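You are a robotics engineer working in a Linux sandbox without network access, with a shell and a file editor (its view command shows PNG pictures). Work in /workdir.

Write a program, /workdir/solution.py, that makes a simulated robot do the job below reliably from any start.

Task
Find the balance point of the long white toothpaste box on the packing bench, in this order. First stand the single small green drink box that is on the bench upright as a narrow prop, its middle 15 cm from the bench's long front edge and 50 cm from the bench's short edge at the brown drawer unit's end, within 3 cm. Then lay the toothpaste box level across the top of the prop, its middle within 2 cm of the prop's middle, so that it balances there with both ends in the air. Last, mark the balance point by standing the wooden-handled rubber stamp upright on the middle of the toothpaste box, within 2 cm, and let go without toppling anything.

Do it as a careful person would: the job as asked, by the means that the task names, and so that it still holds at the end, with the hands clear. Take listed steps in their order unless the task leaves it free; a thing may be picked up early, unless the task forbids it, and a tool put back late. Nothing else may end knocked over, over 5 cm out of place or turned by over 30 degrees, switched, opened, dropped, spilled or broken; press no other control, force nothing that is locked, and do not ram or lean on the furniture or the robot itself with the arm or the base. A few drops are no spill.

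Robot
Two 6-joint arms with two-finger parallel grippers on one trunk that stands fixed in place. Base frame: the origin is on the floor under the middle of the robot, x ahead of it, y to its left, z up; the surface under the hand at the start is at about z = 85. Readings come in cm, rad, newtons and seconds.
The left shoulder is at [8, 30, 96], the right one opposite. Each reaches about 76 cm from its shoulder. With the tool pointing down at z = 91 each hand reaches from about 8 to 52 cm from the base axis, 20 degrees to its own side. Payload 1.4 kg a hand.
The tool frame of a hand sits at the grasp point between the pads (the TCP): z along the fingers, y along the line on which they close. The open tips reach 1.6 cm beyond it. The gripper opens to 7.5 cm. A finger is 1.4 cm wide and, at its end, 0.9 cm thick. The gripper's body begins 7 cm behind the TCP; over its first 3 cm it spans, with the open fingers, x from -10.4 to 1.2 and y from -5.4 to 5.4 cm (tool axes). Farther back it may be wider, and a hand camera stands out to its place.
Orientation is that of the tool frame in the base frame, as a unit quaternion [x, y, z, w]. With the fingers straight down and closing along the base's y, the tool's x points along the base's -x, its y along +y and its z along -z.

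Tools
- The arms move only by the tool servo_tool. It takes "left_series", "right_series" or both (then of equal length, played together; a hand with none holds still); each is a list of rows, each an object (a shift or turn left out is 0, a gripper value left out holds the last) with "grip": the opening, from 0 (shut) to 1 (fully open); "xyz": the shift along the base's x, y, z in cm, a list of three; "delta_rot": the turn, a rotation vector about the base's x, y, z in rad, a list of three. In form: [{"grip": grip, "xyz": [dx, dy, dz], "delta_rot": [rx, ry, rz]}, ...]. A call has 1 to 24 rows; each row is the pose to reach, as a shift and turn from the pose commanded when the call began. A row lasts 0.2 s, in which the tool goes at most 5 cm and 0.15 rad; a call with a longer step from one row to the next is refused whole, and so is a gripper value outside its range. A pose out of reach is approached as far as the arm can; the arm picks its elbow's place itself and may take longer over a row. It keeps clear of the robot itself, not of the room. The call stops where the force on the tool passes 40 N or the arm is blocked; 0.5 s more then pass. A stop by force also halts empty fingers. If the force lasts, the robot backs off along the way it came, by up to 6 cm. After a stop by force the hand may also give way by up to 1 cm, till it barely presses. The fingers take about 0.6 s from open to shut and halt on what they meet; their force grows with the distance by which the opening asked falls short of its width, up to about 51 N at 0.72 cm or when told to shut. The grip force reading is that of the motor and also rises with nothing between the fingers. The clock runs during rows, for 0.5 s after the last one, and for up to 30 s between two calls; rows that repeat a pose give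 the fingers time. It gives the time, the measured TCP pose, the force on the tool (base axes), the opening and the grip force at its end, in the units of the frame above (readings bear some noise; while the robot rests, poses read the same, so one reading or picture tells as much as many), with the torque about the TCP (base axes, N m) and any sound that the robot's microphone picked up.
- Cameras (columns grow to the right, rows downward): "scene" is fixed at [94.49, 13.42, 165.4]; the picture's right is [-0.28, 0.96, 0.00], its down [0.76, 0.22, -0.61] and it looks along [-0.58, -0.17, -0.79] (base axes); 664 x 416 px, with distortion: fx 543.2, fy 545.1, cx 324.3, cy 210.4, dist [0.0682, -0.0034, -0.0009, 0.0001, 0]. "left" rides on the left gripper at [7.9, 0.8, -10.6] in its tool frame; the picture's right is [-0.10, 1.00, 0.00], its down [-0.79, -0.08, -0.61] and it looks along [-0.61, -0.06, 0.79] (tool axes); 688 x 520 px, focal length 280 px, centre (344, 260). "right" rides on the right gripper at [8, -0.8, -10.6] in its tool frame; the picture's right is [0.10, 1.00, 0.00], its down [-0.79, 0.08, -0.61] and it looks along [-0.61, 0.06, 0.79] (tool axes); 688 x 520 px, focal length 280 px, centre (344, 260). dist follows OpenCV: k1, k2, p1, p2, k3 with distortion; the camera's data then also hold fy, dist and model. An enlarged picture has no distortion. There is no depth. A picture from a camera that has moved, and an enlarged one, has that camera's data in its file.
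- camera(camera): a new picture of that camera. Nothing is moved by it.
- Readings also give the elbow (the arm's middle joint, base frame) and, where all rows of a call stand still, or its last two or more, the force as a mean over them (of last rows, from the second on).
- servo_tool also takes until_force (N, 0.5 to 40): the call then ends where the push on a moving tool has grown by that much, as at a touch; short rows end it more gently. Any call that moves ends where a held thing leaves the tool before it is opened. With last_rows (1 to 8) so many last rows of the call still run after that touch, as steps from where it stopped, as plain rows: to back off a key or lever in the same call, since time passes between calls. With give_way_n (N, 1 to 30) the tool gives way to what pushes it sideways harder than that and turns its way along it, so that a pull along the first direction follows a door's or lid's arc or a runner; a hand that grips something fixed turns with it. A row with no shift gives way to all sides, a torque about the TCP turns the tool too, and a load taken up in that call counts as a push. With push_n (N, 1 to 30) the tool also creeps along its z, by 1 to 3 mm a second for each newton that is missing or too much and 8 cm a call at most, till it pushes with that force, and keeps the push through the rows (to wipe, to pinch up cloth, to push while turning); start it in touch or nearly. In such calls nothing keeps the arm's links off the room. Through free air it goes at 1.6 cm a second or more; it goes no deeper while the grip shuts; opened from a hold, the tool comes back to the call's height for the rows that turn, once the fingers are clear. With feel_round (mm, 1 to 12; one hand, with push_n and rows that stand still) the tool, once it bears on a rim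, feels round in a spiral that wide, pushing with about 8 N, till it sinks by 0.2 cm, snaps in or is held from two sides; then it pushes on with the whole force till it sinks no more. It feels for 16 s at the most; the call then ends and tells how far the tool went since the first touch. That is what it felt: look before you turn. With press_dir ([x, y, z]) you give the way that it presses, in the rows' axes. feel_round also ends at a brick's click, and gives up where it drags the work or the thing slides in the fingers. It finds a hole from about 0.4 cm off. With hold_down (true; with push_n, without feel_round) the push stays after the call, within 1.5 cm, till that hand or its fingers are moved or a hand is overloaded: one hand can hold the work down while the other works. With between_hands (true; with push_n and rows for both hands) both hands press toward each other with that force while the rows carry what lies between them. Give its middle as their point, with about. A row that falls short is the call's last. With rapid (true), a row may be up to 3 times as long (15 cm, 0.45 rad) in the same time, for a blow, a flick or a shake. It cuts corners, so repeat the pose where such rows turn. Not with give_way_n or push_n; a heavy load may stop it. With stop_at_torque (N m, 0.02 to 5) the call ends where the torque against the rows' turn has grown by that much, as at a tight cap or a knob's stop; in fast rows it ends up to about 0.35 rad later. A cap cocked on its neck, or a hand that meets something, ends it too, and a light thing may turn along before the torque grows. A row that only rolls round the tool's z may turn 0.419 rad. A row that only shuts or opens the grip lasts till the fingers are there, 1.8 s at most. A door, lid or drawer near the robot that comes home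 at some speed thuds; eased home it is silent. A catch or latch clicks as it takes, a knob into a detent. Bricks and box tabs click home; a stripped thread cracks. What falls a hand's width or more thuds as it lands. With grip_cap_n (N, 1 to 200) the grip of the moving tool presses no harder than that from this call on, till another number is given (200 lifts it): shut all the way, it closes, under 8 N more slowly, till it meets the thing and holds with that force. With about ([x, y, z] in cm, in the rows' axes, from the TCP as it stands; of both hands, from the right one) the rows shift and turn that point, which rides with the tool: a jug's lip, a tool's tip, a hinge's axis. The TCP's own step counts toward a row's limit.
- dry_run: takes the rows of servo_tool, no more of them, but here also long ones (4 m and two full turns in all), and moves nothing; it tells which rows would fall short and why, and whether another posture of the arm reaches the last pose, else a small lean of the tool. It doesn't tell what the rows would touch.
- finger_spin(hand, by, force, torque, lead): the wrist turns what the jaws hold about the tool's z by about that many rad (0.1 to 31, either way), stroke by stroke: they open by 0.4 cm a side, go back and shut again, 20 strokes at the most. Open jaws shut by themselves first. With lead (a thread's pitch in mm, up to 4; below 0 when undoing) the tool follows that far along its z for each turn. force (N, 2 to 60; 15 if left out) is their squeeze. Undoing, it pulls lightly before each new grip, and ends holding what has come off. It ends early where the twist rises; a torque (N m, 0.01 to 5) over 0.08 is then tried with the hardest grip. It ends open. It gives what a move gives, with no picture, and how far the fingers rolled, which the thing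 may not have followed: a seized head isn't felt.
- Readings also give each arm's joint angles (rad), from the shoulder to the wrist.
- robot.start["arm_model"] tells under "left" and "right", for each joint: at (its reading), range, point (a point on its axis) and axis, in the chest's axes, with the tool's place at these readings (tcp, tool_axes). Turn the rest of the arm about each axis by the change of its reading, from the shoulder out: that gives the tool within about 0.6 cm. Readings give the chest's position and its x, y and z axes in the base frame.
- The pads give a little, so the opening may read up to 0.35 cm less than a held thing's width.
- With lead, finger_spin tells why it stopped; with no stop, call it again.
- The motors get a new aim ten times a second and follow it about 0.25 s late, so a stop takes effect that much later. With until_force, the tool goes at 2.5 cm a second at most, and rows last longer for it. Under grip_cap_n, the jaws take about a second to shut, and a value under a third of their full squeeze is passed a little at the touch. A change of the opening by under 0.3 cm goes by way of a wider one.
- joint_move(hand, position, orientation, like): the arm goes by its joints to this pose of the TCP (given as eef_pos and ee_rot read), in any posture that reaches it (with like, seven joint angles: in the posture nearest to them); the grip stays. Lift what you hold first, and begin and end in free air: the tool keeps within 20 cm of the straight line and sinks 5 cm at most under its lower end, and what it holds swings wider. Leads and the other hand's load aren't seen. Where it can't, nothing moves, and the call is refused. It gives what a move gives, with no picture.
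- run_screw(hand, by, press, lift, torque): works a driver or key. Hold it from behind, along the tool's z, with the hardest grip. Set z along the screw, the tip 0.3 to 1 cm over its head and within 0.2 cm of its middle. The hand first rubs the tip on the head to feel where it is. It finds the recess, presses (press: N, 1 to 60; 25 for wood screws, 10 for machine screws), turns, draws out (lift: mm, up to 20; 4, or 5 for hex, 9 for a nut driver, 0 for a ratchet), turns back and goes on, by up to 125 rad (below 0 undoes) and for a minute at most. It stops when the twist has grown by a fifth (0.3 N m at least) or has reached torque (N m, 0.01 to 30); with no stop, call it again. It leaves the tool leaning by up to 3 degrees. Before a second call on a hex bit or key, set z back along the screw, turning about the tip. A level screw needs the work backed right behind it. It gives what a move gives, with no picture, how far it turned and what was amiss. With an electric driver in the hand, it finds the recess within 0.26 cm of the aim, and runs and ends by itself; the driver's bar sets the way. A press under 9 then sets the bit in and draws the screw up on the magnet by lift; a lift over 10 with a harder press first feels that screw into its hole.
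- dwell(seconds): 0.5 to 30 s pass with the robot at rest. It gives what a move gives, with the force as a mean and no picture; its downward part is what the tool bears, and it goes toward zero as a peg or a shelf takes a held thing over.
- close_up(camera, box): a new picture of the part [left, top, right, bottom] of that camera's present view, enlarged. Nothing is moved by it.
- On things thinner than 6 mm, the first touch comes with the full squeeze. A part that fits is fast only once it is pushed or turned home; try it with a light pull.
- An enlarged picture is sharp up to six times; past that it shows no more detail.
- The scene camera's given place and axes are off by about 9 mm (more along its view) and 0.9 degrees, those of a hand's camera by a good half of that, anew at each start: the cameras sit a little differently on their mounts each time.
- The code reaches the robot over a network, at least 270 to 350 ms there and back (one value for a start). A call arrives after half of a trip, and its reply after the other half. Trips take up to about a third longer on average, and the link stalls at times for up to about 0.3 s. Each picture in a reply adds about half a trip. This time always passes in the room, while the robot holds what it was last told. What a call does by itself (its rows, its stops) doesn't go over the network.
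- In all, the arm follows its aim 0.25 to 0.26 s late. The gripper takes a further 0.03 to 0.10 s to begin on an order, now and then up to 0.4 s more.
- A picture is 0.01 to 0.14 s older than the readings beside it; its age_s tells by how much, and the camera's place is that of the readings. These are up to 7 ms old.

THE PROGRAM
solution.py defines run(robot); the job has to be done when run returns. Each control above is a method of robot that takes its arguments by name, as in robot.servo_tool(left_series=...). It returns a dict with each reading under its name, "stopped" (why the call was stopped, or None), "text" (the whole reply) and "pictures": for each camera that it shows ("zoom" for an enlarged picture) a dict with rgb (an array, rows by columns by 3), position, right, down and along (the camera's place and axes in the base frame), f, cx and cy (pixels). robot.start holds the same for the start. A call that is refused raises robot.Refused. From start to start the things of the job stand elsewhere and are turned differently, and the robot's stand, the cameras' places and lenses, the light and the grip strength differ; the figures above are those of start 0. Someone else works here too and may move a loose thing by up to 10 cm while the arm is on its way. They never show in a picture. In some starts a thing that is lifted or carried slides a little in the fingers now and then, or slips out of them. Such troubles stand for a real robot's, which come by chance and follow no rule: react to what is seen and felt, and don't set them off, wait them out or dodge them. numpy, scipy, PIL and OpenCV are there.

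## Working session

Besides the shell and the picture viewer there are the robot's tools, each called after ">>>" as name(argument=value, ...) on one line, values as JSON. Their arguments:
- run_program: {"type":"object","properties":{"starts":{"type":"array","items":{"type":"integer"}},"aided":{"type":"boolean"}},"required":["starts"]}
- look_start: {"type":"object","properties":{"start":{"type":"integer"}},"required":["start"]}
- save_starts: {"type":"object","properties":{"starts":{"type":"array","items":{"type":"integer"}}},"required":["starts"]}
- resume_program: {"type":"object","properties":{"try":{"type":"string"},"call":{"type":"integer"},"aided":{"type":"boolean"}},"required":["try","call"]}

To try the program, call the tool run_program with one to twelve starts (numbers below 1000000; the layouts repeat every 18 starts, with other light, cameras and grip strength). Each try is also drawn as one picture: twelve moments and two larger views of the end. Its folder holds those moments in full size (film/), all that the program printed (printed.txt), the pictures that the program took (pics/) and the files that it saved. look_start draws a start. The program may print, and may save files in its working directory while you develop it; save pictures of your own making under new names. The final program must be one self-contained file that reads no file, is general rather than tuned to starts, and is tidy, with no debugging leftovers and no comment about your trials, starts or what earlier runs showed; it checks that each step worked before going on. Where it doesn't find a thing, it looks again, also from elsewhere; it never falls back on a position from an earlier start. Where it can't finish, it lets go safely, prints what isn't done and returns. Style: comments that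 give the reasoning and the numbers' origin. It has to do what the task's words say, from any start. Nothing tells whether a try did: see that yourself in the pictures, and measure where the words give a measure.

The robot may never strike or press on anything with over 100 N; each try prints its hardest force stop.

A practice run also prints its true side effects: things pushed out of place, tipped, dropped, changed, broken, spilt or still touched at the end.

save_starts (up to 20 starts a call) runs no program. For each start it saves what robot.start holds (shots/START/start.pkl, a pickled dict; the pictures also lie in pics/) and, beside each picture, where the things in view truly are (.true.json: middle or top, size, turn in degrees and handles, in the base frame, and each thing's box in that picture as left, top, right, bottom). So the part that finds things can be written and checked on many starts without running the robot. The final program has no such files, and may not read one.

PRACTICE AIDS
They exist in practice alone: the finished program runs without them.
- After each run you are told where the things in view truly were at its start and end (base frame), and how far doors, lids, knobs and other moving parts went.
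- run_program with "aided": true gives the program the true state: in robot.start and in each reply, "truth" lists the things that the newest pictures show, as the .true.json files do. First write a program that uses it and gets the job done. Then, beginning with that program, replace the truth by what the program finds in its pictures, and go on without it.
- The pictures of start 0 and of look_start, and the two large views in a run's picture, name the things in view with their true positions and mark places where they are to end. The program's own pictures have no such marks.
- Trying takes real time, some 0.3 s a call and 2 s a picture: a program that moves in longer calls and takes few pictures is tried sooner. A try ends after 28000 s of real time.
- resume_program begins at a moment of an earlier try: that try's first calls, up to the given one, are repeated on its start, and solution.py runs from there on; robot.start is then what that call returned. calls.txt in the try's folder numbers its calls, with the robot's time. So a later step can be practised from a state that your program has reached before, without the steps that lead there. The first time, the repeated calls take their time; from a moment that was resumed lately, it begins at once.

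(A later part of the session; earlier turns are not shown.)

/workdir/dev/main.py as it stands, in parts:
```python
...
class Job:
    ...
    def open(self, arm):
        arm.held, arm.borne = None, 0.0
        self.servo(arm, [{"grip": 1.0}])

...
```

```bash
cd /workdir; for s in 14; do echo == $s; cat runs/012_start$s/printed.txt; grep -v "    reach" runs/012_start$s/trace.txt | cut -c1-230 | head -150; done; ls runs/012_start14
```

```text
== 14
Setback: the toothpaste box is not where it was
Setback: no way found to move the toothpaste box
Done: prop, toothpaste box and stamp stand.
calls 196 cpu 171
[  5  15s]   front (33.5 0.0 85.0 y0 l0.0)
[  6  15s]   relocate drink box (55.6 3.2 91.2 y100 l0.0) s0.78 true [54.4, 4.3, 91.2] y97.0 t0 err [ 1.17 -1.12  0.05]
[  7  15s]   relocate toothpaste box (47.9 25.8 86.9 y110 l0.1) s0.78 true [47.5, 26.4, 86.9] y-71.0 t0 err [ 0.44 -0.57 -0.  ]
[  8  15s]   relocate stamp (41.9 -3.0 88.9 y27 l0.0) s0.84 true [41.2, -2.2, 88.9] y-151.0 t0 err [ 0.71 -0.8   0.  ]
[  8  15s]   relocate pink box (66.0 25.5 90.0 y94 l0.1) s0.83
[  8  15s]   relocate pink box FAILED
[  8  15s] review 
        drink box (55.0 3.6 91.2 y100 l0.1) n1 true [54.4, 4.3, 91.2] y97.0 t0 err [ 0.59 -0.7   0.05] 
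        toothpaste box (48.0 25.7 86.9 y110 l0.1) n1 true [47.5, 26.4, 86.9] y-71.0 t0 err [ 0.52 -0.75 -0.  ] 
        stamp (41.9 -3.1 88.9 y27 l0.0) n1 true [41.2, -2.2, 88.9] y-151.0 t0 err [ 0.73 -0.87  0.  ] None
[ 10  15s]   calibrate left True [ 0.29 -0.1  -0.59 -0.63 -1.07 -0.67] [0.08 0.09 0.51] [0.45 1.12 0.1 ]
[ 11  15s]   relocate pink box (67.1 9.7 90.0 y81 l0.1) l0.90
[ 13  15s]   calibrate right True [-0.02  0.71 -1.26  0.4   1.66 -1.62] [-0.26  0.06  0.57] [ 0.42  0.98 -0.23]
[ 14  15s]   relocate pink box (64.9 24.8 90.0 y153 l0.0) r0.71
[ 14  15s]   relocate pink box (64.6 24.1 90.0 y154 l0.0) r0.77
[ 16  53s]   end [58.5] None
[ 18  58s]   end [58.6, 58.6] [45.43  8.63 85.  ]
[ 19  65s] PLAN drink box left cost 2.6 tilt 55 to [45.43  8.63 85.  ]
[ 23  72s]   relocate drink box (54.7 4.0 91.3 y97 l0.0) l0.84 r0.87 s0.81 true [54.4, 4.3, 91.2] y97.0 t0 err [ 0.25 -0.3   0.05]
[ 27  77s]   relocate drink box (54.7 3.9 91.3 y97 l0.0) l0.93 r0.87 s0.81 true [54.4, 4.3, 91.2] y97.0 t0 err [ 0.31 -0.35  0.05]
[ 34  85s]   relocate drink box (54.8 4.0 91.2 y98 l0.2) l0.93 r0.84 s0.77 true [54.4, 4.3, 91.2] y97.0 t0 err [ 0.35 -0.33  0.05]
[ 37  95s] picked width 3.63
[ 40  95s]   held (54.9 3.8 94.9 y98 l0.5) l0.95 r0.88 s0.81 grasp [2.31 0.02 1.66] true [54.6, 4.2, 94.9] yNone tNone err [ 0.32 -0.38 -0.04]
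[ 44 100s]   held (45.2 8.3 94.7 y112 l0.6) l0.94 r0.87 s0.86 grasp [ 2.32 -0.03  1.66] true [44.9, 8.8, 94.6] yNone tNone err [ 0.32 -0.51  0.06]
[ 48 105s]   held (45.4 8.4 93.8 y113 l0.1) l0.94 r0.86 s0.87 grasp [ 2.33 -0.03  1.65] true [45.1, 8.9, 93.8] yNone tNone err [ 0.26 -0.54  0.05]
[ 48 105s]   lined up 2.5 [-0.02 -0.08  2.6 ]
[ 54 113s]   held (45.2 8.4 92.1 y113 l0.2) l0.94 r0.87 s0.85 grasp [ 2.34 -0.03  1.64] true [45.0, 8.9, 92.1] yNone tNone err [ 0.24 -0.55  0.03]
[ 54 113s]   lined up 1.0 [-0.12 -0.08  0.88]
[ 57 121s]   lowered gap 0.03
[ 61 122s]   held (45.5 8.3 91.3 y113 l0.5) l0.93 r0.85 s0.84 grasp [ 2.33 -0.08  1.61] true [45.2, 8.9, 91.2] yNone tNone err [ 0.26 -0.55  0.09]
[ 67 133s] review 
        drink box (45.4 8.4 91.3 y112 l0.0) n3 true [45.2, 8.9, 91.2] yNone tNone err [ 0.25 -0.47  0.07] 
        toothpaste box (47.9 26.0 86.9 y109 l0.3) n10 true [47.5, 26.4, 86.9] y-71.0 t0 err [ 0.38 -0.38 -0.04] 
        stamp (41.4 -2.8 88.8 y29 l0.6) n20 true [41.2, -2.2, 88.9] y-151.0 t0 err [ 0.22 -0.57 -0.1 ] [45.38  8.48 85.  ]
[ 68 142s] PLAN toothpaste box left cost 2.8 tilt 45 to [45.45  8.43 97.52]
[ 72 147s]   relocate toothpaste box (47.9 26.0 86.9 y109 l0.2) r0.74 s0.86 true [47.5, 26.4, 86.9] y-71.0 t0 err [ 0.4  -0.4  -0.01]
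[ 80 158s]   relocate toothpaste box FAILED
[ 80 158s] SETBACK the toothpaste box is not where it was
[ 85 158s]   relocate toothpaste box (57.9 21.8 87.1 y109 l90.0) s0.74 true [57.3, 22.4, 86.9] y-71.0 t0 err [ 0.61 -0.62  0.2 ]
[ 85 158s] review 
        drink box (45.5 8.5 91.3 y112 l0.2) n6 true [45.2, 8.9, 91.2] yNone tNone err [ 0.27 -0.43  0.05] 
        toothpaste box (57.9 21.8 87.1 y109 l90.0) n1 true [57.3, 22.4, 86.9] y-71.0 t0 err [ 0.61 -0.62  0.2 ] 
        stamp (41.5 -2.7 88.8 y29 l0.7) n22 true [41.2, -2.2, 88.9] y-151.0 t0 err [ 0.26 -0.53 -0.09] [45.38  8.5  85.  ]
[ 87 177s] SETBACK no way found to move the toothpaste box
[ 93 177s]   relocate toothpaste box (53.7 22.3 87.0 y108 l90.0) l0.88 r0.84 s0.61 true [53.4, 22.6, 87.1] y-72.0 t90 err [ 0.3  -0.31 -0.07]
[ 93 177s] review 
        drink box (45.5 8.5 91.3 y112 l0.2) n9 true [45.2, 8.9, 91.2] yNone tNone err [ 0.34 -0.39  0.05] 
        toothpaste box (53.7 22.3 87.0 y108 l90.0) n3 true [53.4, 22.6, 87.1] y-72.0 t90 err [ 0.3  -0.31 -0.07] 
        stamp (41.5 -2.7 88.8 y29 l0.7) n25 true [41.2, -2.2, 88.9] y-151.0 t0 err [ 0.31 -0.47 -0.08] [45.45  8.57 85.  ]
[ 93 177s] PLAN toothpaste box left cost 4.1 tilt 45 to [45.54  8.51 97.51]
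[ 97 195s]   relocate toothpaste box (53.9 22.3 87.1 y108 l90.0) l0.61 r0.87 s0.60 true [53.4, 22.6, 87.1] y-72.0 t90 err [ 0.45 -0.35  0.  ]
[102 202s]   relocate toothpaste box (53.9 22.3 87.1 y108 l90.0) l0.74 r0.85 s0.64 true [53.4, 22.6, 87.1] y-72.0 t90 err [ 0.47 -0.34 -0.  ]
[106 207s]   relocate toothpaste box (53.9 22.2 87.1 y108 l90.1) l0.59 r0.85 s0.66 true [53.4, 22.6, 87.1] y-72.0 t90 err [ 0.53 -0.37  0.  ]
[109 219s] picked width 3.74
[112 219s]   held (54.0 22.2 91.0 y109 l90.4) l0.76 r0.85 s0.63 grasp [-0.09 -0.04  0.07] true [53.5, 22.5, 91.0] y-71.0 t90 err [ 0.49 -0.34  0.  ]
[117 231s]   held (45.7 8.6 103.7 y123 l89.6) l0.81 r0.79 grasp [-0.07 -0.08  0.03] true [45.1, 9.0, 103.6] y-56.0 t92 err [ 0.61 -0.4   0.12]
[121 238s]   held (45.5 8.5 102.0 y124 l89.5) l0.81 r0.82 grasp [-0.06 -0.1   0.03] true [44.9, 8.9, 101.9] y-55.0 t91 err [ 0.56 -0.44  0.15]
[121 238s]   lined up 2.5 [-0.16  0.04  2.42]
[125 246s]   held (45.6 8.3 100.4 y124 l90.2) l0.78 r0.84 s0.57 grasp [ 0.14 -0.08  0.15] true [45.1, 8.8, 100.3] y-55.0 t91 err [ 0.53 -0.49  0.11]
[125 246s]   lined up 1.0 [ 0.02 -0.1   0.78]
[128 255s]   lowered gap -0.02
[132 256s]   held (45.6 8.3 99.6 y124 l90.2) l0.77 r0.85 s0.58 grasp [ 0.17 -0.08  0.19] true [45.1, 8.7, 99.5] y-55.0 t92 err [ 0.48 -0.42  0.09]
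[138 268s] review 
        drink box (45.6 8.4 91.3 y112 l0.2) n19 true [45.2, 8.9, 91.2] yNone tNone err [ 0.44 -0.5   0.08] 
        toothpaste box (45.7 8.6 99.6 y124 l90.3) n1 true [45.1, 8.8, 99.5] y-56.0 t90 err [ 0.61 -0.16  0.06] 
        stamp (41.6 -2.8 88.8 y29 l0.9) n36 true [41.2, -2.2, 88.9] y-151.0 t0 err [ 0.38 -0.61 -0.09] [45.49  8.42 85.  ]
[139 276s] PLAN stamp right cost 0.7 tilt 55 to [ 45.71   8.64 101.7 ]
[143 287s]   relocate stamp (41.7 -2.8 88.9 y26 l0.2) r0.87 l0.65 s0.88 true [41.2, -2.2, 88.9] y-151.0 t0 err [ 0.47 -0.62 -0.  ]
[147 292s]   relocate stamp (41.6 -2.8 88.9 y27 l0.0) r0.80 l0.64 s0.87 true [41.2, -2.2, 88.9] y-151.0 t0 err [ 0.42 -0.62 -0.  ]
[153 299s]   relocate stamp (41.6 -2.8 88.9 y27 l0.0) r0.79 s0.88 true [41.2, -2.2, 88.9] y-151.0 t0 err [ 0.44 -0.6  -0.  ]
[157 304s]   relocate stamp (41.7 -2.7 88.9 y28 l0.0) r0.76 s0.87 true [41.2, -2.2, 88.9] y-151.0 t0 err [ 0.47 -0.54  0.  ]
[159 315s] picked width 3.00
[162 315s]   held (41.6 -3.0 91.6 y28 l2.5) r0.84 l0.53 s0.84 grasp [ 1.28 -0.05  1.61] true [41.1, -2.5, 91.5] y-151.0 t1 err [ 0.49 -0.54  0.08]
[168 331s]   held (45.6 8.5 109.8 y104 l0.3) r0.83 l0.82 s0.88 grasp [ 1.28 -0.03  1.6 ] true [44.9, 8.9, 109.7] y-76.0 t3 err [ 0.67 -0.44  0.06]
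[175 346s]   held (45.8 8.7 108.1 y104 l1.9) r0.81 l0.61 s0.88 grasp [ 1.3  -0.02  1.59] true [45.2, 9.0, 108.0] y-76.0 t3 err [ 0.58 -0.35  0.08]
[175 346s]   lined up 2.5 [ 0.07 -0.06  2.46]
[179 357s]   held (45.6 8.8 106.6 y102 l0.8) r0.86 l0.61 s0.84 grasp [ 1.28 -0.05  1.59] true [45.0, 9.1, 106.6] y-77.0 t3 err [ 0.59 -0.34  0.05]
[179 357s]   lined up 1.0 [-0.1   0.1   1.02]
[183 371s]   lowered gap 0.22
[187 372s]   held (45.6 8.8 105.5 y104 l1.5) r0.86 l0.62 s0.84 grasp [ 1.32 -0.03  1.59] true [45.0, 9.1, 105.5] y-76.0 t2 err [ 0.56 -0.33 -0.01]
[192 384s] review 
        drink box (45.7 8.6 91.3 y113 l0.1) n25 true [45.2, 8.9, 91.2] yNone tNone err [ 0.5  -0.33  0.08] 
        toothpaste box (45.7 8.6 99.6 y123 l90.9) n6 true [45.1, 8.8, 99.5] y-55.0 t90 err [ 0.59 -0.19  0.07] 
        stamp (45.6 8.8 105.5 y105 l1.1) n3 true [45.1, 9.1, 105.5] y-76.0 t0 err [ 0.51 -0.33 -0.04] [45.5   8.63 85.  ]
[196 395s] review 
        drink box (45.7 8.6 91.3 y113 l0.1) n28 true [45.2, 8.9, 91.2] yNone tNone err [ 0.5  -0.32  0.08] 
        toothpaste box (45.7 8.6 99.6 y123 l91.1) n7 true [45.1, 8.8, 99.5] y-55.0 t90 err [ 0.59 -0.21  0.07] 
        stamp (45.6 8.8 105.4 y104 l1.6) n6 true [45.1, 9.1, 105.5] y-76.0 t0 err [ 0.52 -0.32 -0.13] [45.5   8.62 85.  ]
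calls.txt
film
film.png
log.pkl
ov
pics
printed.txt
solution.py
trace.txt
```

```bash
cd /workdir; awk -F'[][ ]+' '$2>=66 && $2<=97' runs/012_start14/trace.txt | cut -c1-200; sed -n 66,97p runs/012_start14/calls.txt | cut -c1-200; ls runs/012_start14/pics | sed -n 40,70p | tr '\n' ' '
```

```text
[ 67 133s] review 
[ 68 142s]     reach left (38.0 34.0 113.0 y142 l127.0) miss [-0.17  0.1  -0.27] 1.0 deg
[ 68 142s] PLAN toothpaste box left cost 2.8 tilt 45 to [45.45  8.43 97.52]
[ 69 147s]     reach left (46.3 30.7 92.3 y109 l135.0) miss [-0.14 -0.09  0.78] 1.1 deg
[ 72 147s]   relocate toothpaste box (47.9 26.0 86.9 y109 l0.2) r0.74 s0.86 true [47.5, 26.4, 86.9] y-71.0 t0 err [ 0.4  -0.4  -0.01]
[ 73 152s]     reach left (46.3 30.7 92.3 y109 l134.9) miss [ 0.06 -0.06  0.09] 0.6 deg
[ 77 158s]     reach left (47.9 26.0 88.1 y109 l134.9) miss [ 1.6  -0.32  1.34] 4.8 deg
[ 80 158s]   relocate toothpaste box FAILED
[ 80 158s] SETBACK the toothpaste box is not where it was
[ 85 158s]   relocate toothpaste box (57.9 21.8 87.1 y109 l90.0) s0.74 true [57.3, 22.4, 86.9] y-71.0 t0 err [ 0.61 -0.62  0.2 ]
[ 85 158s] review 
[ 87 177s]     reach left (38.0 34.0 113.0 y142 l127.0) miss [-0.1   0.09  0.03] 0.5 deg
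[ 87 177s] SETBACK no way found to move the toothpaste box
[ 93 177s]   relocate toothpaste box (53.7 22.3 87.0 y108 l90.0) l0.88 r0.84 s0.61 true [53.4, 22.6, 87.1] y-72.0 t90 err [ 0.3  -0.31 -0.07]
[ 93 177s] review 
[ 93 177s] PLAN toothpaste box left cost 4.1 tilt 45 to [45.54  8.51 97.51]
[ 94 195s]     reach left (52.1 27.0 92.3 y108 l135.0) miss [ 0.03 -0.02  0.92] 1.5 deg
[ 97 195s]   relocate toothpaste box (53.9 22.3 87.1 y108 l90.0) l0.61 r0.87 s0.60 true [53.4, 22.6, 87.1] y-72.0 t90 err [ 0.45 -0.35  0.  ]
66 133.7 s close_up
67 134.4 s close_up
68 141.6 s servo_tool
69 146.6 s servo_tool
70 147.0 s close_up
71 147.7 s close_up
72 148.4 s close_up
73 151.5 s servo_tool
74 153.8 s servo_tool
75 155.3 s servo_tool
76 156.8 s servo_tool
77 158.3 s servo_tool
78 158.7 s camera
79 159.4 s close_up
80 160.0 s close_up
81 162.3 s close_up
82 163.1 s close_up
83 163.8 s close_up
84 166.8 s camera
85 170.3 s close_up
86 175.4 s servo_tool
87 177.3 s servo_tool
88 180.4 s close_up
89 181.0 s close_up
90 181.7 s close_up
91 184.3 s close_up
92 184.9 s close_up
93 185.6 s close_up
94 194.7 s servo_tool
95 195.0 s close_up
96 195.6 s close_up
97 196.3 s close_up
034_zoom.png 036_zoom.json 036_zoom.png 042_left.json 042_left.png 043_zoom.json 043_zoom.png 044_zoom.json 044_zoom.png 049_left.json 049_left.png 050_zoom.json 050_zoom.png 051_zoom.json 051_zoom.png 054_left.json 054_left.png 055_zoom.json 055_zoom.png 056_zoom.json 056_zoom.png 058_left.json 058_left.png 059_zoom.json 059_zoom.png 061_zoom.json 061_zoom.png 066_left.json 066_left.png 067_zoom.json 067_zoom.png 
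```

```bash
cd /workdir; cat dev/ov.py; cat > dev/truthlog.py <<'E'
import pickle, sys, glob
import numpy as np
run = glob.glob('/workdir/runs/' + sys.argv[1])[0]; key = sys.argv[2]; a, b = int(sys.argv[3]), int(sys.argv[4])
f = open(run + '/log.pkl', 'rb'); n = -1
while True:
    try: name, kw, r = pickle.load(f)
    except EOFError: break
    n += 1
    if a <= n <= b:
        t = [t for t in r.get('truth') or [] if t['name'].startswith(key)]
        print(n, name, kw.get('camera', ''), '%.1f' % (r.get('time') or 0), [(x.get('centre'), x.get('yaw'), x.get('tilt')) for x in t], r.get('left_eef_pos'), r.get('right_eef_pos'), r.get('stopped') or '')
E
python dev/truthlog.py 012_start14 tooth 66 94
```

```text
import sys,glob,cv2,numpy as np
# ov.py RUN cols scale n...
d=glob.glob('/workdir/runs/%s*'%sys.argv[1])[0]; cols=int(sys.argv[2]); sc=float(sys.argv[3])
ims=[cv2.imread('%s/ov/%03d.jpg'%(d,int(n))) for n in sys.argv[4:]]; ims=[i for i in ims if i is not None]
h,w=520,688; S=np.zeros((h*((len(ims)+cols-1)//cols),w*cols,3),np.uint8)
for k,i in enumerate(ims): S[k//cols*h:k//cols*h+i.shape[0],k%cols*w:k%cols*w+i.shape[1]]=i
cv2.imwrite('/workdir/view/ov.png',cv2.resize(S,None,fx=sc,fy=sc,interpolation=cv2.INTER_AREA))
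66 close_up right 0.0 [([47.5, 26.4, 86.9], -71.0, 0)] None None 
67 close_up scene 0.0 [([47.5, 26.4, 86.9], -71.0, 0)] None None 
68 servo_tool  141.6 [([47.5, 26.4, 86.9], -71.0, 0)] [37.57, 34.34, 112.24] [38.07, -33.97, 113.39] 
69 servo_tool  146.6 [([47.5, 26.4, 86.9], -71.0, 0)] [45.71, 30.94, 92.71] [38.07, -33.97, 113.39] 
70 close_up left 0.0 [([47.5, 26.4, 86.9], -71.0, 0)] None None 
71 close_up right 0.0 [([47.5, 26.4, 86.9], -71.0, 0)] None None 
72 close_up scene 0.0 [([47.5, 26.4, 86.9], -71.0, 0)] None None 
73 servo_tool  151.5 [([50.1, 26.0, 86.9], -70.0, 0)] [45.75, 30.75, 92.01] [38.07, -33.97, 113.39] 
74 servo_tool  153.8 [([56.7, 23.5, 86.9], -70.0, 0)] [48.54, 26.62, 89.53] [38.07, -33.97, 113.4] 
75 servo_tool  155.3 [([57.3, 22.4, 86.9], -71.0, 0)] [49.16, 25.8, 89.25] [38.07, -33.97, 113.4] 
76 servo_tool  156.8 [([57.3, 22.4, 86.9], -71.0, 0)] [49.05, 25.84, 89.1] [38.07, -33.97, 113.4] 
77 servo_tool  158.3 [([57.3, 22.4, 86.9], -71.0, 0)] [48.97, 25.84, 89.05] [38.07, -33.97, 113.4] 
78 camera left 0.0 [([57.3, 22.4, 86.9], -71.0, 0)] None None 
79 close_up right 0.0 [([57.3, 22.4, 86.9], -71.0, 0)] None None 
80 close_up scene 0.0 [([57.3, 22.4, 86.9], -71.0, 0)] None None 
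81 close_up left 0.0 [([57.3, 22.4, 86.9], -71.0, 0)] None None 
82 close_up right 0.0 [([57.3, 22.4, 86.9], -71.0, 0)] None None 
83 close_up scene 0.0 [([57.3, 22.4, 86.9], -71.0, 0)] None None 
84 camera scene 0.0 [([57.3, 22.4, 86.9], -71.0, 0)] None None 
85 close_up scene 0.0 [([57.3, 22.4, 86.9], -71.0, 0)] None None 
86 servo_tool  175.4 [([53.4, 22.6, 87.1], -72.0, 90)] [31.08, 34.67, 105.14] [38.07, -33.97, 113.41] 
87 servo_tool  177.3 [([53.4, 22.6, 87.1], -72.0, 90)] [37.39, 34.03, 112.13] [38.07, -33.97, 113.41] 
88 close_up left 0.0 [([53.4, 22.6, 87.1], -72.0, 90)] None None 
89 close_up right 0.0 [([53.4, 22.6, 87.1], -72.0, 90)] None None 
90 close_up scene 0.0 [([53.4, 22.6, 87.1], -72.0, 90)] None None 
91 close_up left 0.0 [([53.4, 22.6, 87.1], -72.0, 90)] None None 
92 close_up right 0.0 [([53.4, 22.6, 87.1], -72.0, 90)] None None 
93 close_up scene 0.0 [([53.4, 22.6, 87.1], -72.0, 90)] None None 
94 servo_tool  194.7 [([53.4, 22.6, 87.1], -72.0, 90)] [51.64, 26.95, 92.64] [38.07, -33.97, 113.42] 
```

```bash
cd /workdir; python dev/ov.py 012_start14 3 0.6 70 71 72 78 79 80 84 88 90
```

```text
(no output)
```

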